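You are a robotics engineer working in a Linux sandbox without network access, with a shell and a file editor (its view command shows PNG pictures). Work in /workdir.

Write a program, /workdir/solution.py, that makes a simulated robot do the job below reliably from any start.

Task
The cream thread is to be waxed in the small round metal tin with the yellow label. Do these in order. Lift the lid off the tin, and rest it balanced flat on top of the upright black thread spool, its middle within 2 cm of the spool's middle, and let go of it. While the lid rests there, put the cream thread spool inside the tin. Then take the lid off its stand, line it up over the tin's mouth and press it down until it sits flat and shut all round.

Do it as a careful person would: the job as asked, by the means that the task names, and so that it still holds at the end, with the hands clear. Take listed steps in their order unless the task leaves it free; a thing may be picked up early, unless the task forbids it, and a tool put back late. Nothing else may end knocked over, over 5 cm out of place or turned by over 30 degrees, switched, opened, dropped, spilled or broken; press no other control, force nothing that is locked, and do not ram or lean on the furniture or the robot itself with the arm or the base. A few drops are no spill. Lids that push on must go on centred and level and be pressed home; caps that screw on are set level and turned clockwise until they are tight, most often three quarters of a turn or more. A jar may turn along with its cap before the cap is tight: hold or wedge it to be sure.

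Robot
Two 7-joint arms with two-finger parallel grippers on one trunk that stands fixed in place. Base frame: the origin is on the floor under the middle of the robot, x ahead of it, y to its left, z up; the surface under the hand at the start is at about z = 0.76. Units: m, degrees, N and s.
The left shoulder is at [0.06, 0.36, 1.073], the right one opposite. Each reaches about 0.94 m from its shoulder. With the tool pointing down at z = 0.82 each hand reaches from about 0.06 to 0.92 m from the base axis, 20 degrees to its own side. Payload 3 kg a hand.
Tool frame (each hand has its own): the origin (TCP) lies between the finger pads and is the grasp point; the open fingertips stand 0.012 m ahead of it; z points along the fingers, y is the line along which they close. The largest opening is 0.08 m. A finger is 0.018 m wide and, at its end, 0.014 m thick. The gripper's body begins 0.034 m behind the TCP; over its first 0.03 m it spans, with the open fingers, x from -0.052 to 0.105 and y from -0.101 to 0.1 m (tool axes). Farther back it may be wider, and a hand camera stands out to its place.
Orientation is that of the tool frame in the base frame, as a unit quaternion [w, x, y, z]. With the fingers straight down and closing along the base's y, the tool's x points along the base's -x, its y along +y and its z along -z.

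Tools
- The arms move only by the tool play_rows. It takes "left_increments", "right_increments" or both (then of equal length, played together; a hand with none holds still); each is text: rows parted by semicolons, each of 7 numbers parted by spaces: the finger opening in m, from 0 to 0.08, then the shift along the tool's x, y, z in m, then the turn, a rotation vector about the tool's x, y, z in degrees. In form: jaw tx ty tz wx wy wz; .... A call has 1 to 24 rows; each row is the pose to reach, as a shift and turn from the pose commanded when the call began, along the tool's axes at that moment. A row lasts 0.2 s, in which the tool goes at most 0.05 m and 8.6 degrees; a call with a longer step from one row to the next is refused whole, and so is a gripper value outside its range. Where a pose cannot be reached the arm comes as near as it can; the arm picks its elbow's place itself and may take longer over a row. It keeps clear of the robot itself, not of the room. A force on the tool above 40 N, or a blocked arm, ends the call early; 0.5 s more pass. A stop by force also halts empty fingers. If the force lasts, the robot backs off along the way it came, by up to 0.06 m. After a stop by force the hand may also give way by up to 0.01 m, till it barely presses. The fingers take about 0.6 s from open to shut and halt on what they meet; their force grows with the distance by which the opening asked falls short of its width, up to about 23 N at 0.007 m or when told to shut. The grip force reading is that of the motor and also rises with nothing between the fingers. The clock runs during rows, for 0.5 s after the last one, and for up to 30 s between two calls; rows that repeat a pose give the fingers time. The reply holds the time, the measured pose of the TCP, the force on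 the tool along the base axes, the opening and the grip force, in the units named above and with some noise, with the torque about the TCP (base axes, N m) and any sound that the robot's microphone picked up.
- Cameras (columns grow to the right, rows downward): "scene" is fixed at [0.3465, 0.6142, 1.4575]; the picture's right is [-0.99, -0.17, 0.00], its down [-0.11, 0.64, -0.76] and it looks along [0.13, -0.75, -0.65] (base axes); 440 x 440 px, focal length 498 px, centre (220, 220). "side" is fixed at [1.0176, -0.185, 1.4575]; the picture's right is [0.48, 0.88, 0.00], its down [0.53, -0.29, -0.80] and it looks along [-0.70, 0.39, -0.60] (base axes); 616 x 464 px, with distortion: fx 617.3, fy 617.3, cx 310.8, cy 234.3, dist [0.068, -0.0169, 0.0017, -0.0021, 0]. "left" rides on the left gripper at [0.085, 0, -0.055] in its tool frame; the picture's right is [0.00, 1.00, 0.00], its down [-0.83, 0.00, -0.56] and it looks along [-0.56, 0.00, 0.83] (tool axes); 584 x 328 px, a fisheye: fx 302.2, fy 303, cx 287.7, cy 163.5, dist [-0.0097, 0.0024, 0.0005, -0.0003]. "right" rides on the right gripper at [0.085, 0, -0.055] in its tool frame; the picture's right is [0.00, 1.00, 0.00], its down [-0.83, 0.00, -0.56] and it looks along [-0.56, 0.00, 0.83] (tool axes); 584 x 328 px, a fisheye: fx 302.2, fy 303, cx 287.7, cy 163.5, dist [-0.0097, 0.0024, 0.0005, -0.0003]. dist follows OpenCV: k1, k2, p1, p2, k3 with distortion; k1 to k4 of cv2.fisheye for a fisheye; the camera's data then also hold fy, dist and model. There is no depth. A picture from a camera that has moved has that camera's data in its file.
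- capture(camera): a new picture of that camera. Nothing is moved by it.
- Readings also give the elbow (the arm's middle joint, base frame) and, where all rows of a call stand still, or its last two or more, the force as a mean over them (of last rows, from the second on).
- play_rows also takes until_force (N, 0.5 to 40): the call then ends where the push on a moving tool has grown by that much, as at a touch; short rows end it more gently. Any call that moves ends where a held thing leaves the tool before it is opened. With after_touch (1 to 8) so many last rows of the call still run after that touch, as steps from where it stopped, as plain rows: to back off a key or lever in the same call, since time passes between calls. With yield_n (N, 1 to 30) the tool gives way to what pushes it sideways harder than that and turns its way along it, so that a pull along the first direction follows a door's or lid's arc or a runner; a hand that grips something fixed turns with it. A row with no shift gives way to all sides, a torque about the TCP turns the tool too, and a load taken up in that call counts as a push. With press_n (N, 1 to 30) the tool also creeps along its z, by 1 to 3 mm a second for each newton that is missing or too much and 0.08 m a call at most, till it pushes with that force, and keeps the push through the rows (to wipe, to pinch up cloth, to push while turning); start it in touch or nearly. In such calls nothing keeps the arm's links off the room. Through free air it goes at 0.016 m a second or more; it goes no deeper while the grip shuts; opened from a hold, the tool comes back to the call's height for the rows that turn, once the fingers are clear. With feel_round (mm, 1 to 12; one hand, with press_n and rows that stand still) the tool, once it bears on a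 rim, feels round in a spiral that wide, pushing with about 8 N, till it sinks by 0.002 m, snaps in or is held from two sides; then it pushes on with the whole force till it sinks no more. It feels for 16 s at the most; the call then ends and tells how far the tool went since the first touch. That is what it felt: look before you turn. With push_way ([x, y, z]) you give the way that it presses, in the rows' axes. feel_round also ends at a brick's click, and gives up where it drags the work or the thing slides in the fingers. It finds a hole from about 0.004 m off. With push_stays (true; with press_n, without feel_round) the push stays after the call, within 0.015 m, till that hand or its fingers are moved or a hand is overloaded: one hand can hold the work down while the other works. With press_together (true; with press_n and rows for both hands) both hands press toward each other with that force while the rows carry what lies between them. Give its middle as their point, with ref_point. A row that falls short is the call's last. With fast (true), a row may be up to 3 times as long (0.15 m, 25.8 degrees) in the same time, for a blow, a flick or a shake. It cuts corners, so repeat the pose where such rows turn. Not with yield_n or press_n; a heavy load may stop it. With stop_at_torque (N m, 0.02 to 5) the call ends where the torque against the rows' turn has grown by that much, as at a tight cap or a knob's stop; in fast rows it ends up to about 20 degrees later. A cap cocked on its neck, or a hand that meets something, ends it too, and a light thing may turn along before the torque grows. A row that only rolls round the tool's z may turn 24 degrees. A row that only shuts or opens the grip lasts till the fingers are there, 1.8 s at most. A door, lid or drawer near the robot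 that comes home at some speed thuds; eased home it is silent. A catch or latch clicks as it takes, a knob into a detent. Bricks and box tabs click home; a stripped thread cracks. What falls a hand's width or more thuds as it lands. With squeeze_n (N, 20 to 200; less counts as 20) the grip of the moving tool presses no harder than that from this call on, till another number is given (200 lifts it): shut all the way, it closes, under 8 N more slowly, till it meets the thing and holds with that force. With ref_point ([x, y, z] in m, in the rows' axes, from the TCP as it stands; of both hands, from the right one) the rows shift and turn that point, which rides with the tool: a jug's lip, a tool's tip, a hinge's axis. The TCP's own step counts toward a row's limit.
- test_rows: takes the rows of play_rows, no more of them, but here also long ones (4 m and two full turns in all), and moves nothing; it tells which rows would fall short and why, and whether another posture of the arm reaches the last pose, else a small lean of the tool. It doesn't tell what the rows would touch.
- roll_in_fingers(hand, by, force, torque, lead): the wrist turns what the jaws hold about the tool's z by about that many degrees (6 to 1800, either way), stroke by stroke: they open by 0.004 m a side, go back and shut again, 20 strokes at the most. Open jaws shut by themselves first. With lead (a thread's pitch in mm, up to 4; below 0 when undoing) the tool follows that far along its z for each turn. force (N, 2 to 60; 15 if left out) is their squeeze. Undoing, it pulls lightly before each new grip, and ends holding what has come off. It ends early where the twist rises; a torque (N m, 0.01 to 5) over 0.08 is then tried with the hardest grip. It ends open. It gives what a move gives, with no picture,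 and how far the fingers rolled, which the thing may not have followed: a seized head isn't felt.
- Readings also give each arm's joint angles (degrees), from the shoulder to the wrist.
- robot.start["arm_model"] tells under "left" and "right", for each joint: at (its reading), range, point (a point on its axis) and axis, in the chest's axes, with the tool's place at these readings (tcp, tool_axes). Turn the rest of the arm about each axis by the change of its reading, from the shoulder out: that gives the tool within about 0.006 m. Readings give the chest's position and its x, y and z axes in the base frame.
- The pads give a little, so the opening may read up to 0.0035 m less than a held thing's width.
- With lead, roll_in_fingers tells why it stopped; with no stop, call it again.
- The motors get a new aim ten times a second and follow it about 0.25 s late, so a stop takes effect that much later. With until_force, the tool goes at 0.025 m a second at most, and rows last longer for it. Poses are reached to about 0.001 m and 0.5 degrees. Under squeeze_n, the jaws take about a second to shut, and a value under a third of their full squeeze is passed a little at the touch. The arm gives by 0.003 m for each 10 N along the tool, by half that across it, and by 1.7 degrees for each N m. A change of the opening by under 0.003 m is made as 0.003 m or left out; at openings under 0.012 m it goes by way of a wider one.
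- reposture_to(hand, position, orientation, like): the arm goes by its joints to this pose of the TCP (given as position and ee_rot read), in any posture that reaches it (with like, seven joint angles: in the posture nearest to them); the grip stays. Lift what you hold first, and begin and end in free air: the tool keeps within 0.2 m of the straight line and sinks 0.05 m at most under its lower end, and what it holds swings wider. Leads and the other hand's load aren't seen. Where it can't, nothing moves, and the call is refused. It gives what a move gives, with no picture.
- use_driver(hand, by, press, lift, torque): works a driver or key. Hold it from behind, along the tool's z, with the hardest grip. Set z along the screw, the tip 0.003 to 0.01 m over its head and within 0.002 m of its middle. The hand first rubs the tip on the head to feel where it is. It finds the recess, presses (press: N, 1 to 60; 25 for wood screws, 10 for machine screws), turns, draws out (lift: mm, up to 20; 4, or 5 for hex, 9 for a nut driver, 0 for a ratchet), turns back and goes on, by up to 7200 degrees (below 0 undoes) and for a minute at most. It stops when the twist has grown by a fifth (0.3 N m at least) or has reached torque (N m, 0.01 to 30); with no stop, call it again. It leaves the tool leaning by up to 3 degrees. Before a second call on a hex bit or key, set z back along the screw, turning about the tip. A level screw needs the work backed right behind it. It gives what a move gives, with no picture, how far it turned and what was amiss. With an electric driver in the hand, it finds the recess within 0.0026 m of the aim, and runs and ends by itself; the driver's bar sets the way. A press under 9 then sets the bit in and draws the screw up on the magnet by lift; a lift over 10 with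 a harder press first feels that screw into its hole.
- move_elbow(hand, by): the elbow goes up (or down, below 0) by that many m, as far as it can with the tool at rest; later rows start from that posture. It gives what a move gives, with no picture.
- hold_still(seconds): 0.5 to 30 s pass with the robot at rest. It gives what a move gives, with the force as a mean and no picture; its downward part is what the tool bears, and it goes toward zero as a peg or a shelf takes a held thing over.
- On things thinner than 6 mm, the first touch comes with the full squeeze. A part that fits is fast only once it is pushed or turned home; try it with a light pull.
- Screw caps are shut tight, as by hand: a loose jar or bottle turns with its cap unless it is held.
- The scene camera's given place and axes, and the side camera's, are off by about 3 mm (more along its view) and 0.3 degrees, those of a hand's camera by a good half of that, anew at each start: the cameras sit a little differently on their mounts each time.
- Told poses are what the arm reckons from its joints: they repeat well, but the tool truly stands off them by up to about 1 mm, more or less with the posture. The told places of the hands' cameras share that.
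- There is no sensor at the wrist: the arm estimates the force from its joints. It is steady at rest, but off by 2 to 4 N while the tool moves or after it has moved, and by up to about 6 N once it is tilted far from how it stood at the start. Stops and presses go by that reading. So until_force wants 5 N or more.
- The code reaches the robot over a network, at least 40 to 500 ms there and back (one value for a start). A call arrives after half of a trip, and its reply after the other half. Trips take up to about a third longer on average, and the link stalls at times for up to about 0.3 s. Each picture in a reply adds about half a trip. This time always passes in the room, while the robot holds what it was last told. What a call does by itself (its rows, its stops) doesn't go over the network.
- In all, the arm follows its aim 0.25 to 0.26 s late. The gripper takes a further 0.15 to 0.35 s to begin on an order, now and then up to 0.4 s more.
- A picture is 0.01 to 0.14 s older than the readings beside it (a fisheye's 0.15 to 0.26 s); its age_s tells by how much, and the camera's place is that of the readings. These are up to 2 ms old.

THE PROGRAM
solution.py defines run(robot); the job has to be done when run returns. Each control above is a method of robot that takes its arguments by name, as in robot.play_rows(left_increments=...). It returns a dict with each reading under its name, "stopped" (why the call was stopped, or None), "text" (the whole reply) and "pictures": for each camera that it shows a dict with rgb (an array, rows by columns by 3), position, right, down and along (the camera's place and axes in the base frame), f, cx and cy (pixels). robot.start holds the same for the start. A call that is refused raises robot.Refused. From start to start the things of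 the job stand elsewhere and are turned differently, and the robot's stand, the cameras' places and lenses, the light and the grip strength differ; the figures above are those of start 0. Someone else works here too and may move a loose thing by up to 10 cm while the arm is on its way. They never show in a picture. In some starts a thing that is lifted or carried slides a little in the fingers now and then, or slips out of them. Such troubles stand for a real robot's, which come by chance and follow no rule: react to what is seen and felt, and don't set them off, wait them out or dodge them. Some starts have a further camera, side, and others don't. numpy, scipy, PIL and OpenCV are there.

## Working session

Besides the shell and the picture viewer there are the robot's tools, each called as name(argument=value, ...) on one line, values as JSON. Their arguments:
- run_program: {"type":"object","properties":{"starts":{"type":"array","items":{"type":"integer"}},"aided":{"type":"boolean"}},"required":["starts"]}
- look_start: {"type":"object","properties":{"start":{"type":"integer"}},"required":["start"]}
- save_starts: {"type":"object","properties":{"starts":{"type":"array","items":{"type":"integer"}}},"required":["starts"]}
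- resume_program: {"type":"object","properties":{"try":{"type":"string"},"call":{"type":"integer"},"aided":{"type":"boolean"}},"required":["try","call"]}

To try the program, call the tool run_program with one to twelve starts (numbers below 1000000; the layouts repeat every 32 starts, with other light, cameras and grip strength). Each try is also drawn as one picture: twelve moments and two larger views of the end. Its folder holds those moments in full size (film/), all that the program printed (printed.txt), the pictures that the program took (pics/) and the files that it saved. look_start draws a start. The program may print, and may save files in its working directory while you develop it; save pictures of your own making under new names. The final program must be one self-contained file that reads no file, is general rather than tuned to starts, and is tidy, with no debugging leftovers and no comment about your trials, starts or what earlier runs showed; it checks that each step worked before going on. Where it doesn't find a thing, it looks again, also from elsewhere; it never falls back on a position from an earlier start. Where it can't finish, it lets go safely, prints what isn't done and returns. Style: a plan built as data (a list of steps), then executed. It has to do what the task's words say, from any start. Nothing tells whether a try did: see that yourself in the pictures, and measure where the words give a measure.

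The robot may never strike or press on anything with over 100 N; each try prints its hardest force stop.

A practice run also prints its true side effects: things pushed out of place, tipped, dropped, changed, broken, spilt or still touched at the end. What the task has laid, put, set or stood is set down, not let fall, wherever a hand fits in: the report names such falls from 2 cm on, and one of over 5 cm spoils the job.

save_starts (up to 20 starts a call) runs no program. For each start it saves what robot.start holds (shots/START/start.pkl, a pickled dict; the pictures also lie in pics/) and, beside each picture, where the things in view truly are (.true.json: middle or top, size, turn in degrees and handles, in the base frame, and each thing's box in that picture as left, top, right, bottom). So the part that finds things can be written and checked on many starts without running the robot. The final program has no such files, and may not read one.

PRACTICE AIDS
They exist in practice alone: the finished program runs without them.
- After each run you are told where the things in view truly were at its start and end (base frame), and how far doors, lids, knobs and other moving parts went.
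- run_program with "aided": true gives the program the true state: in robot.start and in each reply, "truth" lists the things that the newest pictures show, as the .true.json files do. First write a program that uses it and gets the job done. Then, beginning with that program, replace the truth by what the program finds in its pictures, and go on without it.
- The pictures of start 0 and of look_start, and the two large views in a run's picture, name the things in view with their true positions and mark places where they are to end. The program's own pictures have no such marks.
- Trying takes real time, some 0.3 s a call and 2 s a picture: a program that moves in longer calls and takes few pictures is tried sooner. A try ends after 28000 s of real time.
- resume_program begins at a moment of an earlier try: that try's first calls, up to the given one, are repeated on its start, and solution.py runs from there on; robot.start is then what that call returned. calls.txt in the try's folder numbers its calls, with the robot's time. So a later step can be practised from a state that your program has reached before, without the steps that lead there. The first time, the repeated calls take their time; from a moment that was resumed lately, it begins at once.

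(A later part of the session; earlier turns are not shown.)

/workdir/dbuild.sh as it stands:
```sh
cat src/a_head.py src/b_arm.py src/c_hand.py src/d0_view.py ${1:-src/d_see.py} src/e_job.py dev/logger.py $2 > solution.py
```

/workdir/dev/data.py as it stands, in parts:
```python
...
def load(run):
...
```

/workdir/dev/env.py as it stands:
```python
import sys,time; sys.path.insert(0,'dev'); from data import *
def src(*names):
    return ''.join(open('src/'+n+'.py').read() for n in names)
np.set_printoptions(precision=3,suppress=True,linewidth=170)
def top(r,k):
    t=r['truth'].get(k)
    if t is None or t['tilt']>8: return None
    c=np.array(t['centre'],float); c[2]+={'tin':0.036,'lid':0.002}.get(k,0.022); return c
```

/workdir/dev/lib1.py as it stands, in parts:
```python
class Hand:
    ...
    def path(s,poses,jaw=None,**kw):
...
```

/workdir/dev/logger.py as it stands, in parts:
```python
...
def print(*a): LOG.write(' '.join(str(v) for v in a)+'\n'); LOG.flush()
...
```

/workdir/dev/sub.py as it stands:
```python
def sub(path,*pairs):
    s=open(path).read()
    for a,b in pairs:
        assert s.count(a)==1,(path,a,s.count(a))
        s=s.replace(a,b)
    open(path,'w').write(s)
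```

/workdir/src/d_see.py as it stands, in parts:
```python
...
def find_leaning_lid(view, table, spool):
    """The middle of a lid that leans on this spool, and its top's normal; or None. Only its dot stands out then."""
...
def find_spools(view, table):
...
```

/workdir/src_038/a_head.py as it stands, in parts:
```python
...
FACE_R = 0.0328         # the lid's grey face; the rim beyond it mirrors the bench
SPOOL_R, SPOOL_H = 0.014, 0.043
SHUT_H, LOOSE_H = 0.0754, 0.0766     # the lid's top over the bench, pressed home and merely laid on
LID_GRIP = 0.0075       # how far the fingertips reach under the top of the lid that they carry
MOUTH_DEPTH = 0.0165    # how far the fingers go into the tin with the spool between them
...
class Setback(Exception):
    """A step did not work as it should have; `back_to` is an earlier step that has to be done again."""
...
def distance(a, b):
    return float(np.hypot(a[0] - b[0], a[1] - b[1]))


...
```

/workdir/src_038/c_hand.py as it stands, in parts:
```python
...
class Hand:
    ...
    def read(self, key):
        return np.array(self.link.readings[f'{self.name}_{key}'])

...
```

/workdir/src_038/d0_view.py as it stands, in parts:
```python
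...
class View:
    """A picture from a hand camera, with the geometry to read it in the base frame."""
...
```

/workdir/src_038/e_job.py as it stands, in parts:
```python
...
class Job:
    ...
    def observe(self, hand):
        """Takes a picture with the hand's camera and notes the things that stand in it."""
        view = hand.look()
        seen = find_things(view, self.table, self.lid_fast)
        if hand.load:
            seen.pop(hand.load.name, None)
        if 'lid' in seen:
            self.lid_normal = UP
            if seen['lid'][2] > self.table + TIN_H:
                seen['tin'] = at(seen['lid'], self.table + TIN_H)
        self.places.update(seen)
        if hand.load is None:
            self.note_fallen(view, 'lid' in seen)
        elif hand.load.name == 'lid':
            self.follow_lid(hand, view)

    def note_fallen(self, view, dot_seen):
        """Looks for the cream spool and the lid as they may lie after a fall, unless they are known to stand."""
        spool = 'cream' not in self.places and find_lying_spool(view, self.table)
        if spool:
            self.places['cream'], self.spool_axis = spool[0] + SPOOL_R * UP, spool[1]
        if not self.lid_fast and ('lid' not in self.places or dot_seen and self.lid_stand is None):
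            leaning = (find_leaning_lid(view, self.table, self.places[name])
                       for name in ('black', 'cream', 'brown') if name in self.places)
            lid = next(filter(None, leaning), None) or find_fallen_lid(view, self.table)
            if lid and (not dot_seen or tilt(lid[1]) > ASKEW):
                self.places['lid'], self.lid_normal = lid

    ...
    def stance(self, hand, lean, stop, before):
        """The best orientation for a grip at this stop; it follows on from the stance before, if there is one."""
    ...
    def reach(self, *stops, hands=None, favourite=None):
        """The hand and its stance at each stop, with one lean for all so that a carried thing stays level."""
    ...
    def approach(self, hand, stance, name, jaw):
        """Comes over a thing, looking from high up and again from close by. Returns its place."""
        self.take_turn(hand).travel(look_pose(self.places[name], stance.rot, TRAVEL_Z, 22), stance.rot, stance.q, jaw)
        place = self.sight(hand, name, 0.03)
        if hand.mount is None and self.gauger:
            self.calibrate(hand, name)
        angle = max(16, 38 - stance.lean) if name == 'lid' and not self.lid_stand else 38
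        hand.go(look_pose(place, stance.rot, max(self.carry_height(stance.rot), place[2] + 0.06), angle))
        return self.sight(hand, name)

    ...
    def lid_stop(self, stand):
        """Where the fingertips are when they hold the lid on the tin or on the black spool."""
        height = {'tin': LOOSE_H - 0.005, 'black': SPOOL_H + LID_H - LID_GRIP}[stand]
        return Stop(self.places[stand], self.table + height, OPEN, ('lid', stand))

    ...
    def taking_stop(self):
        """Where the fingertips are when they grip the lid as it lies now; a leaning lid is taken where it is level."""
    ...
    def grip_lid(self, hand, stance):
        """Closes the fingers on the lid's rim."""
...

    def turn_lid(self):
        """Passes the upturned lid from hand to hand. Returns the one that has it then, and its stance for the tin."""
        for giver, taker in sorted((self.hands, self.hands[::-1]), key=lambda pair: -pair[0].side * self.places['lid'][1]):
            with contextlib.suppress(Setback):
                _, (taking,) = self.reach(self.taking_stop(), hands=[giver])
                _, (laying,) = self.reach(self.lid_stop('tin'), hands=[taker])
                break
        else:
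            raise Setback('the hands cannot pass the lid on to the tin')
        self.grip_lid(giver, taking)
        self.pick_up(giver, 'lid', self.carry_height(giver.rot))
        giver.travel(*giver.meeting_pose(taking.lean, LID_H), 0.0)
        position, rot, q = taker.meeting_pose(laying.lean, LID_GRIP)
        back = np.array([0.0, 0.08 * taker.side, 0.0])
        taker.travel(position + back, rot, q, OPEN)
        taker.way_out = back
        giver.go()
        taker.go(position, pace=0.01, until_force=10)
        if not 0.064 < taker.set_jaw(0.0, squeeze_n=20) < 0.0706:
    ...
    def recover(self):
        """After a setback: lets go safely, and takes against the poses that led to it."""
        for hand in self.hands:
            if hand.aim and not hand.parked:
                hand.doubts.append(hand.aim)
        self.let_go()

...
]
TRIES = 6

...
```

View /workdir/m.png

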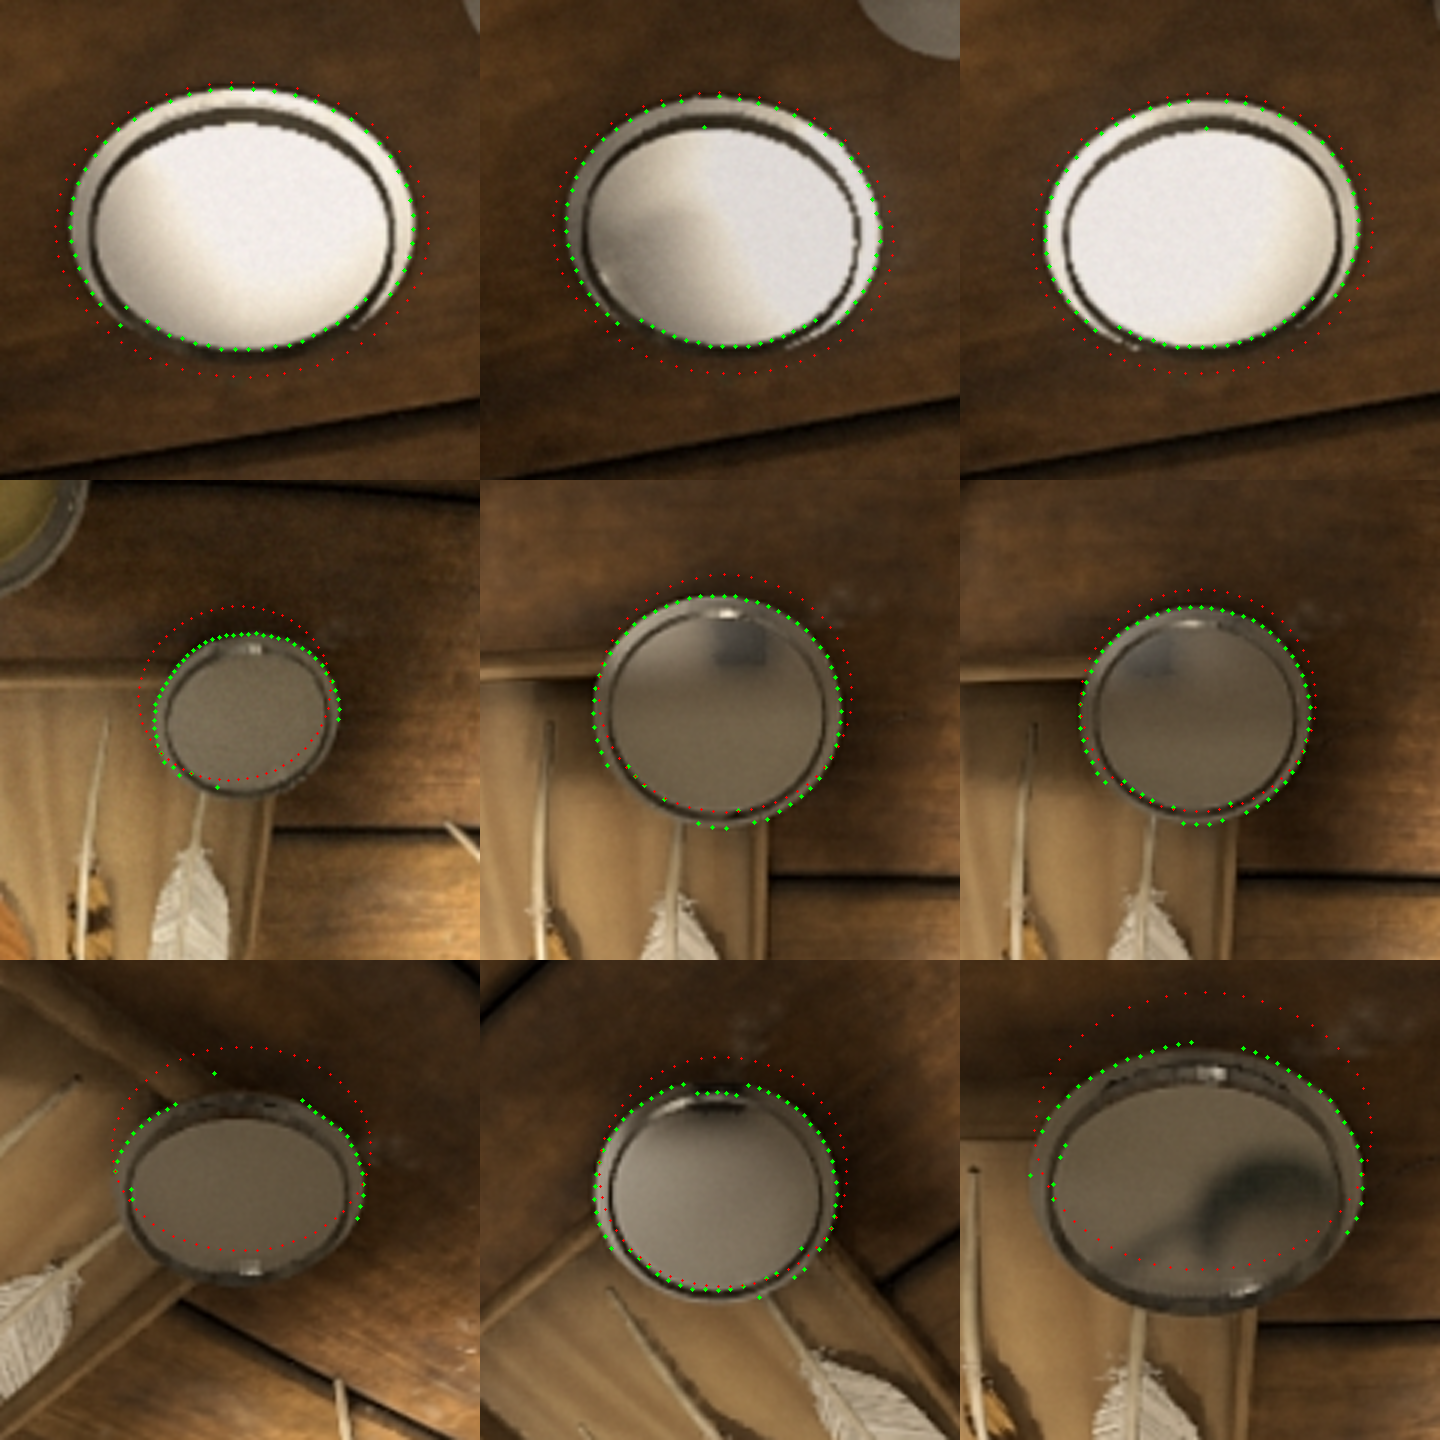

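```bash
cd /workdir && cp src_038/d_see.py src_038/d0_view.py src/ && sed -n 196,211p src/e_job.py && python - <<'E'
exec(open('dev/sub.py').read())
sub('src/e_job.py',
("""        angle = max(16, 38 - stance.lean) if""","""        angle = max(16, 22 - stance.lean) if"""),
("""        if hand.load:
            seen.pop(hand.load.name, None)
        if 'lid' in seen:
""","""        if hand.load:
            seen.pop(hand.load.name, None)
        for name, other in itertools.permutations(SPOOLS, 2):     # a half-hidden spool may look like another
            if name in seen and other in self.places and distance(seen[name], self.places[other]) < SPOOL_R:
                del seen[name]
        if 'lid' in seen:
"""),
("""            leaning = (find_leaning_lid(view, self.table, self.places[name])
                       for name in ('black', 'cream', 'brown') if name in self.places)
""","""            leaning = (find_leaning_lid(view, self.table, self.places[name]) for name in SPOOLS if name in self.places)
"""),
("""    def turn_lid(self):
        \"\"\"Passes the upturned lid from hand to hand. Returns the one that has it then, and its stance for the tin.\"\"\"
        for giver, taker in sorted((self.hands, self.hands[::-1]), key=lambda pair: -pair[0].side * self.places['lid'][1]):
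            with contextlib.suppress(Setback):
                _, (taking,) = self.reach(self.taking_stop(), hands=[giver])
                _, (laying,) = self.reach(self.lid_stop('tin'), hands=[taker])
                break
        else:
            raise Setback('the hands cannot pass the lid on to the tin')
        self.grip_lid(giver, taking)
""","""    def passing_plan(self):
        \"\"\"The hand that takes the upturned lid and the one that lays it on the tin, each with its stance.\"\"\"
        options = []
        for giver, taker in (self.hands, self.hands[::-1]):
            with contextlib.suppress(Setback):
                _, (taking,) = self.reach(self.taking_stop(), hands=[giver])
                _, (laying,) = self.reach(self.lid_stop('tin'), hands=[taker])
                options.append((taking.cost + laying.cost + 2 * taking.lean + laying.lean, giver, taking, taker, laying))
        if not options:
            raise Setback('the hands cannot pass the lid on to the tin')
        return min(options, key=lambda option: option[0])[1:]

    def turn_lid(self):
        \"\"\"Passes the upturned lid from hand to hand. Returns the one that has it then, and its stance for the tin.\"\"\"
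        giver, taking, taker, laying = self.passing_plan()
        self.grip_lid(giver, taking)
"""),
("""        \"\"\"After a setback: lets go safely, and takes against the poses that led to it.\"\"\"
        for hand in self.hands:
            if hand.aim and not hand.parked:
                hand.doubts.append(hand.aim)
""","""        \"\"\"After a setback: lets go safely, takes against the poses that led to it, and has the spools seen anew.\"\"\"
        for hand in self.hands:
            if hand.aim and not hand.parked:
                hand.doubts.append(hand.aim)
"""),
("TRIES = 6","TRIES = 8"))
sub('src/a_head.py',("""SPOOL_R, SPOOL_H = 0.014, 0.043
""","""SPOOL_R, SPOOL_H = 0.014, 0.043
SPOOLS = ('black', 'cream', 'brown')
"""))
E
```

```text
    def descend(self, hand, stop, above):
        """Brings the fingertips straight down to this far above the stop, if there is still room for the hand."""
        goal = pinch_pose(stop.xy, stop.tip_z, hand.rot)
        if self.room(goal, hand.rot, stop.jaw, stop.ignoring) < 0.001:
            raise Setback('something has come in the way')
        hand.go(at(goal, hand.position[2]))
        hand.way_out = (above + 0.03) * UP
        hand.go(goal + above * UP, pace=0.005, until_force=10)

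    def pick_up(self, hand, name, height):
        """Lifts the thing that the fingers have closed on."""
        offset = hand.rot.T @ (self.places.pop(name) - hand.read('position')) * [1, 0, 1]
        hand.load, hand.way_out = Load(name, hand.gap, hand.position, height, hand.rot, offset), np.zeros(3)
        hand.go(at(hand.position, height))
```

```bash
cd /workdir && cat > dev/evalnames.py <<'E'
exec(open('dev/env.py').read()); exec(src('a_head','d0_view','d_see'))
import multiprocessing as mp
cv2.setNumThreads(1)
def one(run):
    out=[]; n=0
    try: rs=load(run)
    except Exception as e: return run,0,[str(e)]
    for r in rs:
        v=View(r['pic'],None if r.get('mount') is None else np.array(r['mount']))
        for k,p in find_spools(v,.76).items():
            n+=1; t=r['truth'].get(k)
            if t is None or distance(p,t['centre'])>.015:
                o=[j for j,u in r['truth'].items() if distance(p,u['centre'])<.02]
                out.append('%s:%s is %s lidtilt %s'%(os.path.basename(r['file']),k,o or p,r['truth'].get('lid',{}).get('tilt')))
    return run,n,out
if __name__=='__main__':
    with mp.Pool(2) as p:
        for run,n,o in p.imap(one,['runs/'+a for a in sys.argv[1:]]):
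            if o: print(run,n,o,flush=True)
E
time python dev/evalnames.py $(cd runs; ls -d 034_* 036_* 037_* 038_*) | cut -c1-400
```

```text
runs/034_start32 41 ['046_left.png:brown is [0.393 0.344 0.803] lidtilt 0']
runs/034_start37 76 ['219_right.png:brown is [0.337 0.252 0.803] lidtilt 180', '276_right.png:brown is [0.337 0.254 0.803] lidtilt 180', '332_right.png:brown is [0.337 0.254 0.803] lidtilt 180', '387_right.png:brown is [0.337 0.254 0.803] lidtilt 180', '441_right.png:brown is [0.337 0.252 0.803] lidtilt 180']
runs/034_start38 72 ['011_left.png:brown is [0.34  0.352 0.803] lidtilt 0', '145_left.png:brown is [0.34  0.352 0.803] lidtilt 60', '203_left.png:brown is [0.342 0.352 0.803] lidtilt 60', '259_left.png:brown is [0.34  0.353 0.803] lidtilt 60', '315_left.png:brown is [0.342 0.352 0.803] lidtilt 60', '370_left.png:brown is [0.342 0.352 0.803] lidtilt 60']
runs/034_start75 41 ['036_left.png:brown is [0.342 0.25  0.803] lidtilt 0']
runs/036_start64 42 ['046_left.png:brown is [0.391 0.346 0.803] lidtilt 0']
runs/036_start70 46 ['011_left.png:brown is [0.339 0.346 0.803] lidtilt 0']
runs/036_start73 43 ['046_left.png:brown is [0.342 0.302 0.803] lidtilt 0', '117_right.png:brown is [0.342 0.304 0.803] lidtilt 0']
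runs/036_start77 26 ['065_left.png:brown is [0.39  0.302 0.803] lidtilt 0']
runs/037_start0 62 ['046_left.png:brown is [0.391 0.347 0.803] lidtilt 0', '118_right.png:brown is [0.388 0.344 0.803] lidtilt 0']
runs/037_start11 46 ['037_left.png:brown is [0.34  0.247 0.803] lidtilt 0']
runs/037_start13 46 ['066_left.png:brown is [0.391 0.302 0.803] lidtilt 0']
runs/037_start14 28 ['211_right.png:brown is [0.39  0.301 0.803] lidtilt 180']
runs/037_start5 50 ['046_left.png:brown is [0.34  0.246 0.803] lidtilt 0', '135_left.png:brown is [0.34  0.252 0.803] lidtilt 0']
runs/037_start6 57 ['011_left.png:brown is [0.34  0.348 0.803] lidtilt 0', '022_right.png:brown is [0.343 0.346 0.803] lidtilt 0', '038_right.png:brown is [0.343 0.349 0.803] lidtilt 0', '109_right.png:brown is [0.34  0.354 0.803] lidtilt 0', '288_right.png:brown is [0.337 0.354 0.803] lidtilt 180']
runs/037_start7 42 ['228_right.png:brown is [0.339 0.303 0.803] lidtilt 180']
runs/037_start8 81 ['249_right.png:brown is [0.39  0.303 0.803] lidtilt 69', '305_right.png:brown is [0.39  0.303 0.803] lidtilt 69', '360_right.png:brown is [0.39  0.305 0.803] lidtilt 69', '415_right.png:brown is [0.39  0.303 0.803] lidtilt 69', '469_right.png:brown is [0.39  0.303 0.803] lidtilt 69']
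runs/037_start9 51 ['048_left.png:brown is [0.343 0.297 0.803] lidtilt 0', '122_right.png:brown is [0.34  0.303 0.803] lidtilt 0']
runs/038_start0 56 ['046_left.png:brown is [0.391 0.345 0.803] lidtilt 0', '118_right.png:brown is [0.388 0.345 0.803] lidtilt 0']
runs/038_start1 40 ["147_left.png:cream is ['black'] lidtilt 42", "150_left.png:cream is ['black'] lidtilt 42"]
runs/038_start11 43 ['020_left.png:brown is [0.342 0.248 0.803] lidtilt 0']
runs/038_start4 43 ['307_left.png:brown is [0.543 0.302 0.803] lidtilt 0']
runs/038_start5 50 ['046_left.png:brown is [0.34  0.246 0.803] lidtilt 0', "147_right.png:cream is ['black'] lidtilt 43", "157_right.png:cream is ['black'] lidtilt 43", "160_right.png:cream is ['black'] lidtilt 43", "168_right.png:cream is ['black'] lidtilt 43"]
runs/038_start6 61 ['011_left.png:brown is [0.34  0.347 0.803] lidtilt 0', '022_right.png:brown is [0.343 0.348 0.803] lidtilt 0']
real	2m24.290s
user	4m14.640s
sys	0m7.105s
```

```bash
cd /workdir && python - <<'E'
exec(open('dev/sub.py').read())
sub('src/e_job.py',("lets go safely, takes against the poses that led to it, and has the spools seen anew.","lets go safely, and takes against the poses that led to it."))
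E
sh dbuild.sh && python -c "import ast;ast.parse(open('solution.py').read())"; awk 'length>120{print FILENAME": "FNR": "length}' src/*.py
```

```text
src/e_job.py: 260: 121
src/e_job.py: 397: 121
```

run_program(starts=[79,80,81,82,83,96,97,98,99,100,101,102], aided=true)

```text
start 79: the program ran to its end; ended at 364 s after 271 calls; force stops 0; side effects: none; picture: runs/039_start79/film.png
truly, at the start (base frame, m): small wax polish tin middle [0.659, -0.178, 0.795], turned 31.0 degrees; lid middle [0.659, -0.178, 0.833], turned 31.0 degrees; thread spool middle [0.805, 0.276, 0.781], turned 42.0 degrees; thread spool middle [0.778, -0.007, 0.781], turned 6.0 degrees; thread spool middle [0.69, 0.35, 0.781], turned -90.0 degrees
truly, at the end (base frame, m): small wax polish tin middle [0.661, -0.174, 0.795], turned 31.0 degrees; lid middle [0.661, -0.174, 0.833], turned 79.0 degrees; thread spool middle [0.806, 0.276, 0.781], turned 41.0 degrees; thread spool middle [0.66, -0.174, 0.785], turned 7.0 degrees
truly, parts that move: vice jaw slides from 0 (shut) to 12 (open) mm: 0 at the start, 0 to 0 on the way, 0 at the end; vice screw turns from 0 (shut) to 1440 (open) degrees: 0 at the start, 0 to 0 on the way, 0 at the end

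start 80: the program ran to its end; ended at 244 s after 191 calls; force stops 0; side effects: none; picture: runs/039_start80/film.png
truly, at the start (base frame, m): small wax polish tin middle [0.553, -0.175, 0.795], turned -176.0 degrees; lid middle [0.553, -0.175, 0.833], turned -176.0 degrees; thread spool middle [0.573, 0.181, 0.781], turned 31.0 degrees; thread spool middle [0.63, -0.161, 0.781], turned -117.0 degrees; thread spool middle [0.54, 0.3, 0.781], turned -90.0 degrees; white goose feather middle [0.83, 0.104, 0.77], turned -1.0 degrees; long feather tray middle [0.83, 0.065, 0.77], turned -90.0 degrees; barred tail feather middle [0.834, 0.063, 0.77], turned 0.0 degrees; white soaking dish middle [0.745, -0.08, 0.78], turned -90.0 degrees; barred wing feather middle [0.819, 0.286, 0.764], turned -21.0 degrees; black-tipped feather middle [0.838, 0.024, 0.769], turned 1.0 degrees; tan downy feather middle [0.845, 0.312, 0.764], turned -12.0 degrees; speckled pheasant feather middle [0.841, 0.297, 0.763], turned -11.0 degrees
truly, at the end (base frame, m): small wax polish tin middle [0.553, -0.174, 0.795], turned -176.0 degrees; lid middle [0.553, -0.174, 0.833], turned -175.0 degrees; thread spool middle [0.573, 0.181, 0.781], turned 31.0 degrees; thread spool middle [0.552, -0.17, 0.785], turned -117.0 degrees; thread spool middle [0.54, 0.3, 0.781], turned -90.0 degrees
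truly, parts that move: vice jaw slides from 0 (shut) to 12 (open) mm: 0 at the start, 0 to 0 on the way, 0 at the end; vice screw turns from 0 (shut) to 1440 (open) degrees: 0 at the start, 0 to 0 on the way, 0 at the end

start 81: the program ran to its end; ended at 274 s after 205 calls; force stops 0; side effects: none; picture: runs/039_start81/film.png
truly, at the start (base frame, m): small wax polish tin middle [0.359, -0.148, 0.795], turned 110.0 degrees; lid middle [0.359, -0.148, 0.833], turned 110.0 degrees; thread spool middle [0.361, 0.202, 0.781], turned 154.0 degrees; thread spool middle [0.455, -0.147, 0.781], turned -92.0 degrees; vice jaw middle [0.57, -0.368, 0.815], slid to 0.0 (shut 0.0, open 0.012); vice screw middle [0.57, -0.447, 0.812], turned to 0.0 degrees (shut 0.0, open 1440.0); waste quill stub middle [0.536, -0.228, 0.766], turned -81.0 degrees; waste quill stub middle [0.512, -0.228, 0.766], turned -105.0 degrees; tin scrap dish middle [0.53, -0.22, 0.772], turned -90.0 degrees; waste quill stub middle [0.524, -0.212, 0.766], turned -93.0 degrees; waste quill stub middle [0.548, -0.212, 0.766], turned -69.0 degrees; wooden stirring stick middle [0.645, -0.265, 0.761], turned -98.0 degrees; sanding disc middle [0.782, -0.3, 0.835], turned to 0.0 degrees (shut 0.0, open 360.0); white soaking dish middle [0.545, -0.08, 0.78], turned -90.0 degrees; sanding block middle [0.655, -0.16, 0.776], turned -80.0 degrees; long feather tray middle [0.63, 0.065, 0.77], turned -90.0 degrees
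truly, at the end (base frame, m): small wax polish tin middle [0.359, -0.149, 0.795], turned 110.0 degrees; lid middle [0.359, -0.149, 0.833], turned 129.0 degrees; thread spool middle [0.362, 0.202, 0.781], turned 154.0 degrees; thread spool middle [0.359, -0.15, 0.785], turned -92.0 degrees; vice screw middle [0.57, -0.447, 0.812], turned to 0.0 degrees (shut 0.0, open 1440.0); vice jaw middle [0.57, -0.368, 0.815], slid to 0.0 (shut 0.0, open 0.012); dark grey feather middle [0.532, 0.39, 0.763], turned 65.0 degrees; thread spool middle [0.34, 0.3, 0.781], turned -90.0 degrees; thick quill rail middle [0.581, 0.435, 0.762], turned -112.0 degrees; pencil middle [0.575, 0.675, 0.764], turned 3.0 degrees; small spotted feather middle [0.61, 0.425, 0.763], turned 6.0 degrees; pointed clear quill tube middle [0.64, 0.468, 0.762], turned -92.0 degrees; straight long quill middle [0.63, 0.402, 0.763], turned 2.0 degrees; curved long quill middle [0.65, 0.441, 0.762], turned -4.0 degrees; plywood gluing jig middle [0.545, 0.785, 0.765], turned -90.0 degrees
truly, parts that move: vice jaw slides from 0 (shut) to 12 (open) mm: 0 at the start, 0 to 0 on the way, 0 at the end; vice screw turns from 0 (shut) to 1440 (open) degrees: 0 at the start, 0 to 0 on the way, 0 at the end; sanding disc turns from 0 (shut) to 360 (open) degrees: 0 at the start, 0 to 0 on the way, 0 at the end; lamp shade turns from 0 (shut) to 50 (open) degrees: -0 at the start, -0 to -0 on the way, -0 at the end

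start 82: the program ran to its end; ended at 312 s after 245 calls; force stops 0; side effects: none; picture: runs/039_start82/film.png
truly, at the start (base frame, m): small wax polish tin middle [0.421, -0.071, 0.795], turned 79.0 degrees; lid middle [0.421, -0.071, 0.833], turned 79.0 degrees; thread spool middle [0.389, 0.093, 0.781], turned -12.0 degrees; thread spool middle [0.394, 0.002, 0.781], turned 12.0 degrees; vice jaw middle [0.57, -0.418, 0.815], slid to 0.0 (shut 0.0, open 0.012); lamp shade middle [0.862, 0.113, 1.183], turned to -0.0 degrees (shut 0.0, open 50.0); waste quill stub middle [0.512, -0.278, 0.766], turned -105.0 degrees; tin scrap dish middle [0.53, -0.27, 0.772], turned -90.0 degrees; waste quill stub middle [0.536, -0.278, 0.766], turned -81.0 degrees; waste quill stub middle [0.524, -0.262, 0.766], turned -93.0 degrees; waste quill stub middle [0.548, -0.262, 0.766], turned -69.0 degrees; vice screw middle [0.57, -0.497, 0.812], turned to 0.0 degrees (shut 0.0, open 1440.0); wooden stirring stick middle [0.645, -0.315, 0.761], turned -98.0 degrees; white soaking dish middle [0.545, -0.13, 0.78], turned -90.0 degrees; sanding block middle [0.655, -0.21, 0.776], turned -80.0 degrees; sanding disc middle [0.782, -0.35, 0.835], turned to 0.0 degrees (shut 0.0, open 360.0)
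truly, at the end (base frame, m): small wax polish tin middle [0.421, -0.071, 0.795], turned 79.0 degrees; lid middle [0.421, -0.071, 0.833], turned 79.0 degrees; thread spool middle [0.389, 0.093, 0.781], turned -12.0 degrees; thread spool middle [0.423, -0.074, 0.785], turned 17.0 degrees; vice screw middle [0.57, -0.497, 0.812], turned to 0.0 degrees (shut 0.0, open 1440.0); vice jaw middle [0.57, -0.418, 0.815], slid to 0.0 (shut 0.0, open 0.012); pencil middle [0.575, 0.625, 0.764], turned 3.0 degrees; dark grey feather middle [0.532, 0.34, 0.763], turned 65.0 degrees; plywood gluing jig middle [0.545, 0.735, 0.765], turned -90.0 degrees; thick quill rail middle [0.581, 0.385, 0.762], turned -112.0 degrees; thread spool middle [0.34, 0.25, 0.781], turned -90.0 degrees; pointed clear quill tube middle [0.64, 0.418, 0.762], turned -92.0 degrees; waste quill stub middle [0.512, -0.278, 0.766], turned -105.0 degrees; small spotted feather middle [0.61, 0.375, 0.763], turned 6.0 degrees; waste quill stub middle [0.536, -0.278, 0.766], turned -81.0 degrees; tin scrap dish middle [0.53, -0.27, 0.772], turned -90.0 degrees
truly, parts that move: vice jaw slides from 0 (shut) to 12 (open) mm: 0 at the start, 0 to 0 on the way, 0 at the end; lamp shade turns from 0 (shut) to 50 (open) degrees: -0 at the start, -0 to -0 on the way, -0 at the end; vice screw turns from 0 (shut) to 1440 (open) degrees: 0 at the start, 0 to 0 on the way, 0 at the end; sanding disc turns from 0 (shut) to 360 (open) degrees: 0 at the start, 0 to 0 on the way, 0 at the end

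start 83: the program ran to its end; ended at 444 s after 314 calls; force stops 0; side effects: none; picture: runs/039_start83/film.png
truly, at the start (base frame, m): small wax polish tin middle [0.704, -0.08, 0.795], turned 155.0 degrees; lid middle [0.704, -0.08, 0.833], turned 155.0 degrees; thread spool middle [0.847, 0.085, 0.781], turned 163.0 degrees; thread spool middle [0.823, -0.131, 0.781], turned -143.0 degrees; thread spool middle [0.79, 0.25, 0.781], turned -90.0 degrees
truly, at the end (base frame, m): small wax polish tin middle [0.707, -0.08, 0.795], turned 156.0 degrees; lid middle [0.817, -0.066, 0.762], turned 13.0 degrees; thread spool middle [0.847, 0.085, 0.781], turned 163.0 degrees; thread spool middle [0.823, -0.131, 0.781], turned -143.0 degrees
truly, parts that move: vice jaw slides from 0 (shut) to 12 (open) mm: 0 at the start, 0 to 0 on the way, 0 at the end

start 96: the program ran to its end; ended at 271 s after 214 calls; force stops 0; side effects: none; picture: runs/039_start96/film.png
truly, at the start (base frame, m): small wax polish tin middle [0.462, 0.019, 0.795], turned -79.0 degrees; lid middle [0.462, 0.019, 0.833], turned -79.0 degrees; thread spool middle [0.451, 0.139, 0.781], turned 149.0 degrees; thread spool middle [0.457, -0.058, 0.781], turned -164.0 degrees; vice jaw middle [0.62, -0.318, 0.815], slid to 0.0 (shut 0.0, open 0.012); tin scrap dish middle [0.58, -0.17, 0.772], turned -90.0 degrees; waste quill stub middle [0.574, -0.162, 0.766], turned -93.0 degrees; waste quill stub middle [0.586, -0.178, 0.766], turned -81.0 degrees; waste quill stub middle [0.598, -0.162, 0.766], turned -69.0 degrees; thread spool middle [0.39, 0.35, 0.781], turned -90.0 degrees; vice screw middle [0.62, -0.397, 0.812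], turned to 0.0 degrees (shut 0.0, open 1440.0); barred wing feather middle [0.669, 0.336, 0.764], turned -21.0 degrees; white goose feather middle [0.68, 0.154, 0.77], turned -1.0 degrees; white soaking dish middle [0.595, -0.03, 0.78], turned -90.0 degrees; long feather tray middle [0.68, 0.115, 0.77], turned -90.0 degrees; barred tail feather middle [0.684, 0.113, 0.77], turned 0.0 degrees
truly, at the end (base frame, m): small wax polish tin middle [0.462, 0.017, 0.795], turned -79.0 degrees; lid middle [0.462, 0.017, 0.833], turned -79.0 degrees; thread spool middle [0.451, 0.139, 0.781], turned 149.0 degrees; thread spool middle [0.461, 0.017, 0.785], turned -73.0 degrees; thread spool middle [0.39, 0.35, 0.781], turned -90.0 degrees; vice screw middle [0.62, -0.397, 0.812], turned to 0.0 degrees (shut 0.0, open 1440.0); dark grey feather middle [0.583, 0.44, 0.763], turned 65.0 degrees; thick quill rail middle [0.631, 0.485, 0.762], turned -112.0 degrees; vice jaw middle [0.62, -0.318, 0.815], slid to 0.0 (shut 0.0, open 0.012); small spotted feather middle [0.66, 0.475, 0.763], turned 6.0 degrees; pencil middle [0.625, 0.725, 0.764], turned 3.0 degrees; straight long quill middle [0.68, 0.452, 0.763], turned 2.0 degrees; pointed clear quill tube middle [0.69, 0.518, 0.762], turned -92.0 degrees
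truly, parts that move: vice jaw slides from 0 (shut) to 12 (open) mm: 0 at the start, 0 to 0 on the way, 0 at the end; vice screw turns from 0 (shut) to 1440 (open) degrees: 0 at the start, 0 to 0 on the way, 0 at the end

start 97: the program ran to its end; ended at 401 s after 287 calls; force stops 0; side effects: none; picture: runs/039_start97/film.png
truly, at the start (base frame, m): small wax polish tin middle [0.38, -0.211, 0.795], turned -99.0 degrees; lid middle [0.38, -0.211, 0.833], turned -99.0 degrees; thread spool middle [0.357, 0.024, 0.781], turned 55.0 degrees; thread spool middle [0.45, -0.117, 0.781], turned 77.0 degrees; vice jaw middle [0.57, -0.418, 0.815], slid to 0.0 (shut 0.0, open 0.012); vice screw middle [0.57, -0.497, 0.812], turned to 0.0 degrees (shut 0.0, open 1440.0); tin scrap dish middle [0.53, -0.27, 0.772], turned -90.0 degrees; white soaking dish middle [0.545, -0.13, 0.78], turned -90.0 degrees; barred tail feather middle [0.634, 0.013, 0.77], turned 0.0 degrees; wooden stirring stick middle [0.645, -0.315, 0.761], turned -98.0 degrees; long feather tray middle [0.63, 0.015, 0.77], turned -90.0 degrees; black-tipped feather middle [0.638, -0.026, 0.769], turned 1.0 degrees; white goose feather middle [0.63, 0.054, 0.77], turned -1.0 degrees; sanding disc middle [0.782, -0.35, 0.835], turned to 0.0 degrees (shut 0.0, open 360.0); art brush middle [0.67, -0.08, 0.765], turned -2.0 degrees; sanding block middle [0.655, -0.21, 0.776], turned -80.0 degrees
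truly, at the end (base frame, m): small wax polish tin middle [0.38, -0.211, 0.795], turned -99.0 degrees; lid middle [0.355, -0.224, 0.833], turned -101.0 degrees; thread spool middle [0.357, 0.024, 0.781], turned 55.0 degrees; thread spool middle [0.45, -0.117, 0.781], turned 77.0 degrees; vice screw middle [0.57, -0.497, 0.812], turned to 0.0 degrees (shut 0.0, open 1440.0); vice jaw middle [0.57, -0.418, 0.815], slid to 0.0 (shut 0.0, open 0.012); pencil middle [0.575, 0.625, 0.764], turned 3.0 degrees; dark grey feather middle [0.532, 0.34, 0.763], turned 65.0 degrees; plywood gluing jig middle [0.545, 0.735, 0.765], turned -90.0 degrees; thick quill rail middle [0.581, 0.385, 0.762], turned -112.0 degrees; thread spool middle [0.34, 0.25, 0.781], turned -90.0 degrees; waste quill stub middle [0.512, -0.278, 0.766], turned -105.0 degrees; small spotted feather middle [0.61, 0.375, 0.763], turned 6.0 degrees; waste quill stub middle [0.536, -0.278, 0.766], turned -81.0 degrees; tin scrap dish middle [0.53, -0.27, 0.772], turned -90.0 degrees; curved long quill middle [0.65, 0.391, 0.762], turned -4.0 degrees
truly, parts that move: vice jaw slides from 0 (shut) to 12 (open) mm: 0 at the start, 0 to 0 on the way, 0 at the end; vice screw turns from 0 (shut) to 1440 (open) degrees: 0 at the start, 0 to 0 on the way, 0 at the end; sanding disc turns from 0 (shut) to 360 (open) degrees: 0 at the start, 0 to 0 on the way, 0 at the end

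start 98: the program ran to its end; ended at 305 s after 193 calls; force stops 0; side effects: none; picture: runs/039_start98/film.png
truly, at the start (base frame, m): small wax polish tin middle [0.277, -0.112, 0.795], turned -89.0 degrees; lid middle [0.277, -0.112, 0.833], turned -89.0 degrees; thread spool middle [0.451, 0.163, 0.781], turned 136.0 degrees; thread spool middle [0.382, -0.312, 0.781], turned 102.0 degrees; vice jaw middle [0.57, -0.418, 0.815], slid to 0.0 (shut 0.0, open 0.012); lamp shade middle [0.862, 0.113, 1.183], turned to -0.0 degrees (shut 0.0, open 50.0); waste quill stub middle [0.512, -0.278, 0.766], turned -105.0 degrees; vice screw middle [0.57, -0.497, 0.812], turned to 0.0 degrees (shut 0.0, open 1440.0); tin scrap dish middle [0.53, -0.27, 0.772], turned -90.0 degrees; waste quill stub middle [0.524, -0.262, 0.766], turned -93.0 degrees; barred tail feather middle [0.634, 0.013, 0.77], turned 0.0 degrees; white goose feather middle [0.63, 0.054, 0.77], turned -1.0 degrees; long feather tray middle [0.63, 0.015, 0.77], turned -90.0 degrees; black-tipped feather middle [0.638, -0.026, 0.769], turned 1.0 degrees; white soaking dish middle [0.545, -0.13, 0.78], turned -90.0 degrees; art brush middle [0.67, -0.08, 0.765], turned -2.0 degrees
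truly, at the end (base frame, m): small wax polish tin middle [0.277, -0.112, 0.795], turned -89.0 degrees; lid middle [0.277, -0.112, 0.833], turned -89.0 degrees; thread spool middle [0.45, 0.163, 0.781], turned 137.0 degrees; thread spool middle [0.277, -0.111, 0.785], turned 102.0 degrees; vice screw middle [0.57, -0.497, 0.812], turned to 0.0 degrees (shut 0.0, open 1440.0); vice jaw middle [0.57, -0.418, 0.815], slid to 0.0 (shut 0.0, open 0.012); pencil middle [0.575, 0.625, 0.764], turned 3.0 degrees; dark grey feather middle [0.532, 0.34, 0.763], turned 65.0 degrees; thick quill rail middle [0.581, 0.385, 0.762], turned -112.0 degrees; plywood gluing jig middle [0.545, 0.735, 0.765], turned -90.0 degrees; thread spool middle [0.34, 0.25, 0.781], turned -90.0 degrees; pointed clear quill tube middle [0.64, 0.418, 0.762], turned -92.0 degrees; waste quill stub middle [0.512, -0.278, 0.766], turned -105.0 degrees; small spotted feather middle [0.61, 0.375, 0.763], turned 6.0 degrees; waste quill stub middle [0.536, -0.278, 0.766], turned -81.0 degrees; tin scrap dish middle [0.53, -0.27, 0.772], turned -90.0 degrees
truly, parts that move: vice jaw slides from 0 (shut) to 12 (open) mm: 0 at the start, 0 to 0 on the way, 0 at the end; lamp shade turns from 0 (shut) to 50 (open) degrees: -0 at the start, -0 to -0 on the way, -0 at the end; vice screw turns from 0 (shut) to 1440 (open) degrees: 0 at the start, 0 to 0 on the way, 0 at the end; sanding disc turns from 0 (shut) to 360 (open) degrees: 0 at the start, 0 to 0 on the way, 0 at the end

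start 99: the program ran to its end; ended at 284 s after 224 calls; force stops 0; side effects: none; picture: runs/039_start99/film.png
truly, at the start (base frame, m): small wax polish tin middle [0.373, -0.031, 0.795], turned 86.0 degrees; lid middle [0.373, -0.031, 0.833], turned 86.0 degrees; thread spool middle [0.489, 0.133, 0.781], turned -133.0 degrees; thread spool middle [0.468, -0.15, 0.781], turned 6.0 degrees; vice jaw middle [0.62, -0.368, 0.815], slid to 0.0 (shut 0.0, open 0.012); vice screw middle [0.62, -0.447, 0.812], turned to 0.0 degrees (shut 0.0, open 1440.0); waste quill stub middle [0.562, -0.228, 0.766], turned -105.0 degrees; tin scrap dish middle [0.58, -0.22, 0.772], turned -90.0 degrees; waste quill stub middle [0.586, -0.228, 0.766], turned -81.0 degrees; waste quill stub middle [0.574, -0.212, 0.766], turned -93.0 degrees; waste quill stub middle [0.598, -0.212, 0.766], turned -69.0 degrees; white goose feather middle [0.68, 0.104, 0.77], turned -1.0 degrees; wooden stirring stick middle [0.695, -0.265, 0.761], turned -98.0 degrees; barred tail feather middle [0.684, 0.063, 0.77], turned 0.0 degrees; long feather tray middle [0.68, 0.065, 0.77], turned -90.0 degrees; barred wing feather middle [0.669, 0.286, 0.764], turned -21.0 degrees
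truly, at the end (base frame, m): small wax polish tin middle [0.373, -0.03, 0.795], turned 87.0 degrees; lid middle [0.373, -0.03, 0.833], turned 90.0 degrees; thread spool middle [0.489, 0.133, 0.781], turned -133.0 degrees; thread spool middle [0.373, -0.032, 0.785], turned 89.0 degrees; vice screw middle [0.62, -0.447, 0.812], turned to 0.0 degrees (shut 0.0, open 1440.0); thread spool middle [0.39, 0.3, 0.781], turned -90.0 degrees; vice jaw middle [0.62, -0.368, 0.815], slid to 0.0 (shut 0.0, open 0.012); dark grey feather middle [0.583, 0.39, 0.763], turned 65.0 degrees; thick quill rail middle [0.631, 0.435, 0.762], turned -112.0 degrees; pencil middle [0.625, 0.675, 0.764], turned 3.0 degrees; small spotted feather middle [0.66, 0.425, 0.763], turned 6.0 degrees; pointed clear quill tube middle [0.69, 0.468, 0.762], turned -92.0 degrees
truly, parts that move: vice jaw slides from 0 (shut) to 12 (open) mm: 0 at the start, 0 to 0 on the way, 0 at the end; vice screw turns from 0 (shut) to 1440 (open) degrees: 0 at the start, 0 to 0 on the way, 0 at the end

start 100: the program ran to its end; ended at 633 s after 497 calls; force stops 0; side effects: wax tin/cap on the floor; wax tin/cap was dropped, not set down; picture: runs/039_start100/film.png
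truly, at the start (base frame, m): small wax polish tin middle [0.44, 0.01, 0.795], turned -179.0 degrees; lid middle [0.44, 0.01, 0.833], turned -179.0 degrees; thread spool middle [0.654, 0.167, 0.781], turned -104.0 degrees; thread spool middle [0.562, -0.132, 0.781], turned -9.0 degrees; thread spool middle [0.54, 0.3, 0.781], turned -90.0 degrees; vice jaw middle [0.77, -0.368, 0.815], slid to 0.0 (shut 0.0, open 0.012); tin scrap dish middle [0.73, -0.22, 0.772], turned -90.0 degrees; vice screw middle [0.77, -0.447, 0.812], turned to 0.0 degrees (shut 0.0, open 1440.0); dark grey feather middle [0.732, 0.39, 0.763], turned 65.0 degrees; white soaking dish middle [0.745, -0.08, 0.78], turned -90.0 degrees; barred wing feather middle [0.819, 0.286, 0.764], turned -21.0 degrees
truly, at the end (base frame, m): small wax polish tin middle [0.44, 0.01, 0.795], turned -179.0 degrees; lid middle [0.266, 0.324, 0.002], turned -165.0 degrees; thread spool middle [0.654, 0.167, 0.781], turned -104.0 degrees; thread spool middle [0.439, 0.008, 0.785], turned -9.0 degrees; thread spool middle [0.54, 0.3, 0.781], turned -90.0 degrees
truly, parts that move: vice jaw slides from 0 (shut) to 12 (open) mm: 0 at the start, 0 to 0 on the way, 0 at the end; vice screw turns from 0 (shut) to 1440 (open) degrees: 0 at the start, 0 to 0 on the way, 0 at the end; sanding disc turns from 0 (shut) to 360 (open) degrees: 0 at the start, 0 to 0 on the way, 0 at the end

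start 101: the program ran to its end; ended at 265 s after 192 calls; force stops 0; side effects: none; picture: runs/039_start101/film.png
truly, at the start (base frame, m): small wax polish tin middle [0.419, -0.105, 0.795], turned -47.0 degrees; lid middle [0.419, -0.105, 0.833], turned -47.0 degrees; thread spool middle [0.368, 0.053, 0.781], turned -98.0 degrees; thread spool middle [0.409, -0.239, 0.781], turned -76.0 degrees; vice jaw middle [0.57, -0.418, 0.815], slid to 0.0 (shut 0.0, open 0.012); vice screw middle [0.57, -0.497, 0.812], turned to 0.0 degrees (shut 0.0, open 1440.0); tin scrap dish middle [0.53, -0.27, 0.772], turned -90.0 degrees; waste quill stub middle [0.548, -0.262, 0.766], turned -69.0 degrees; wooden stirring stick middle [0.645, -0.315, 0.761], turned -98.0 degrees; sanding disc middle [0.782, -0.35, 0.835], turned to 0.0 degrees (shut 0.0, open 360.0); thread spool middle [0.34, 0.25, 0.781], turned -90.0 degrees; sanding block middle [0.655, -0.21, 0.776], turned -80.0 degrees; white soaking dish middle [0.545, -0.13, 0.78], turned -90.0 degrees
truly, at the end (base frame, m): small wax polish tin middle [0.419, -0.107, 0.795], turned -48.0 degrees; lid middle [0.419, -0.107, 0.833], turned -53.0 degrees; thread spool middle [0.368, 0.053, 0.781], turned -98.0 degrees; thread spool middle [0.419, -0.106, 0.785], turned -30.0 degrees; vice screw middle [0.57, -0.497, 0.812], turned to 0.0 degrees (shut 0.0, open 1440.0); vice jaw middle [0.57, -0.418, 0.815], slid to 0.0 (shut 0.0, open 0.012); dark grey feather middle [0.532, 0.34, 0.763], turned 65.0 degrees; thick quill rail middle [0.581, 0.385, 0.762], turned -112.0 degrees; thread spool middle [0.34, 0.25, 0.781], turned -90.0 degrees; pointed clear quill tube middle [0.64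, 0.418, 0.762], turned -92.0 degrees; waste quill stub middle [0.512, -0.278, 0.766], turned -105.0 degrees; small spotted feather middle [0.61, 0.375, 0.763], turned 6.0 degrees; waste quill stub middle [0.536, -0.278, 0.766], turned -81.0 degrees; tin scrap dish middle [0.53, -0.27, 0.772], turned -90.0 degrees; curved long quill middle [0.65, 0.391, 0.762], turned -4.0 degrees; straight long quill middle [0.63, 0.352, 0.763], turned 2.0 degrees
truly, parts that move: vice jaw slides from 0 (shut) to 12 (open) mm: 0 at the start, 0 to 0 on the way, 0 at the end; vice screw turns from 0 (shut) to 1440 (open) degrees: 0 at the start, 0 to 0 on the way, 0 at the end; sanding disc turns from 0 (shut) to 360 (open) degrees: 0 at the start, 0 to 0 on the way, 0 at the end; lamp shade turns from 0 (shut) to 50 (open) degrees: -0 at the start, -0 to -0 on the way, -0 at the end

start 102: the program ran to its end; ended at 295 s after 223 calls; force stops 0; side effects: none; picture: runs/039_start102/film.png
truly, at the start (base frame, m): small wax polish tin middle [0.412, 0.071, 0.795], turned -17.0 degrees; lid middle [0.412, 0.071, 0.833], turned -17.0 degrees; thread spool middle [0.372, 0.26, 0.781], turned -115.0 degrees; thread spool middle [0.36, -0.078, 0.781], turned 108.0 degrees; sanding disc middle [0.782, -0.25, 0.835], turned to 0.0 degrees (shut 0.0, open 360.0); sanding block middle [0.655, -0.11, 0.776], turned -80.0 degrees; vice jaw middle [0.57, -0.318, 0.815], slid to 0.0 (shut 0.0, open 0.012); wooden stirring stick middle [0.645, -0.215, 0.761], turned -98.0 degrees; dark grey feather middle [0.533, 0.44, 0.763], turned 65.0 degrees; lamp shade middle [0.862, 0.213, 1.183], turned to -0.0 degrees (shut 0.0, open 50.0); waste quill stub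 middle [0.548, -0.162, 0.766], turned -69.0 degrees; barred wing feather middle [0.619, 0.336, 0.764], turned -21.0 degrees; straight long quill middle [0.63, 0.452, 0.763], turned 2.0 degrees; tan downy feather middle [0.646, 0.362, 0.764], turned -12.0 degrees; thick quill rail middle [0.581, 0.485, 0.762], turned -112.0 degrees; waste quill stub middle [0.536, -0.178, 0.766], turned -81.0 degrees
truly, at the end (base frame, m): small wax polish tin middle [0.412, 0.072, 0.795], turned -17.0 degrees; lid middle [0.412, 0.072, 0.833], turned -11.0 degrees; thread spool middle [0.372, 0.26, 0.781], turned -115.0 degrees; thread spool middle [0.412, 0.072, 0.785], turned 108.0 degrees; thread spool middle [0.34, 0.35, 0.781], turned -90.0 degrees; vice screw middle [0.57, -0.397, 0.812], turned to 0.0 degrees (shut 0.0, open 1440.0); dark grey feather middle [0.533, 0.44, 0.763], turned 65.0 degrees; thick quill rail middle [0.581, 0.485, 0.762], turned -112.0 degrees; vice jaw middle [0.57, -0.318, 0.815], slid to 0.0 (shut 0.0, open 0.012); small spotted feather middle [0.61, 0.475, 0.763], turned 6.0 degrees; straight long quill middle [0.63, 0.452, 0.763], turned 2.0 degrees; pointed clear quill tube middle [0.64, 0.518, 0.762], turned -92.0 degrees; pencil middle [0.575, 0.725, 0.764], turned 3.0 degrees; curved long quill middle [0.65, 0.491, 0.762], turned -4.0 degrees; thin clear quill tube middle [0.642, 0.449, 0.761], turned -54.0 degrees; short quill rail middle [0.657, 0.43, 0.762], turned -92.0 degrees
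truly, parts that move: sanding disc turns from 0 (shut) to 360 (open) degrees: 0 at the start, 0 to 0 on the way, 0 at the end; vice jaw slides from 0 (shut) to 12 (open) mm: 0 at the start, 0 to 0 on the way, 0 at the end; lamp shade turns from 0 (shut) to 50 (open) degrees: -0 at the start, -0 to -0 on the way, -0 at the end; vice screw turns from 0 (shut) to 1440 (open) degrees: 0 at the start, 0 to 0 on the way, 0 at the end
```

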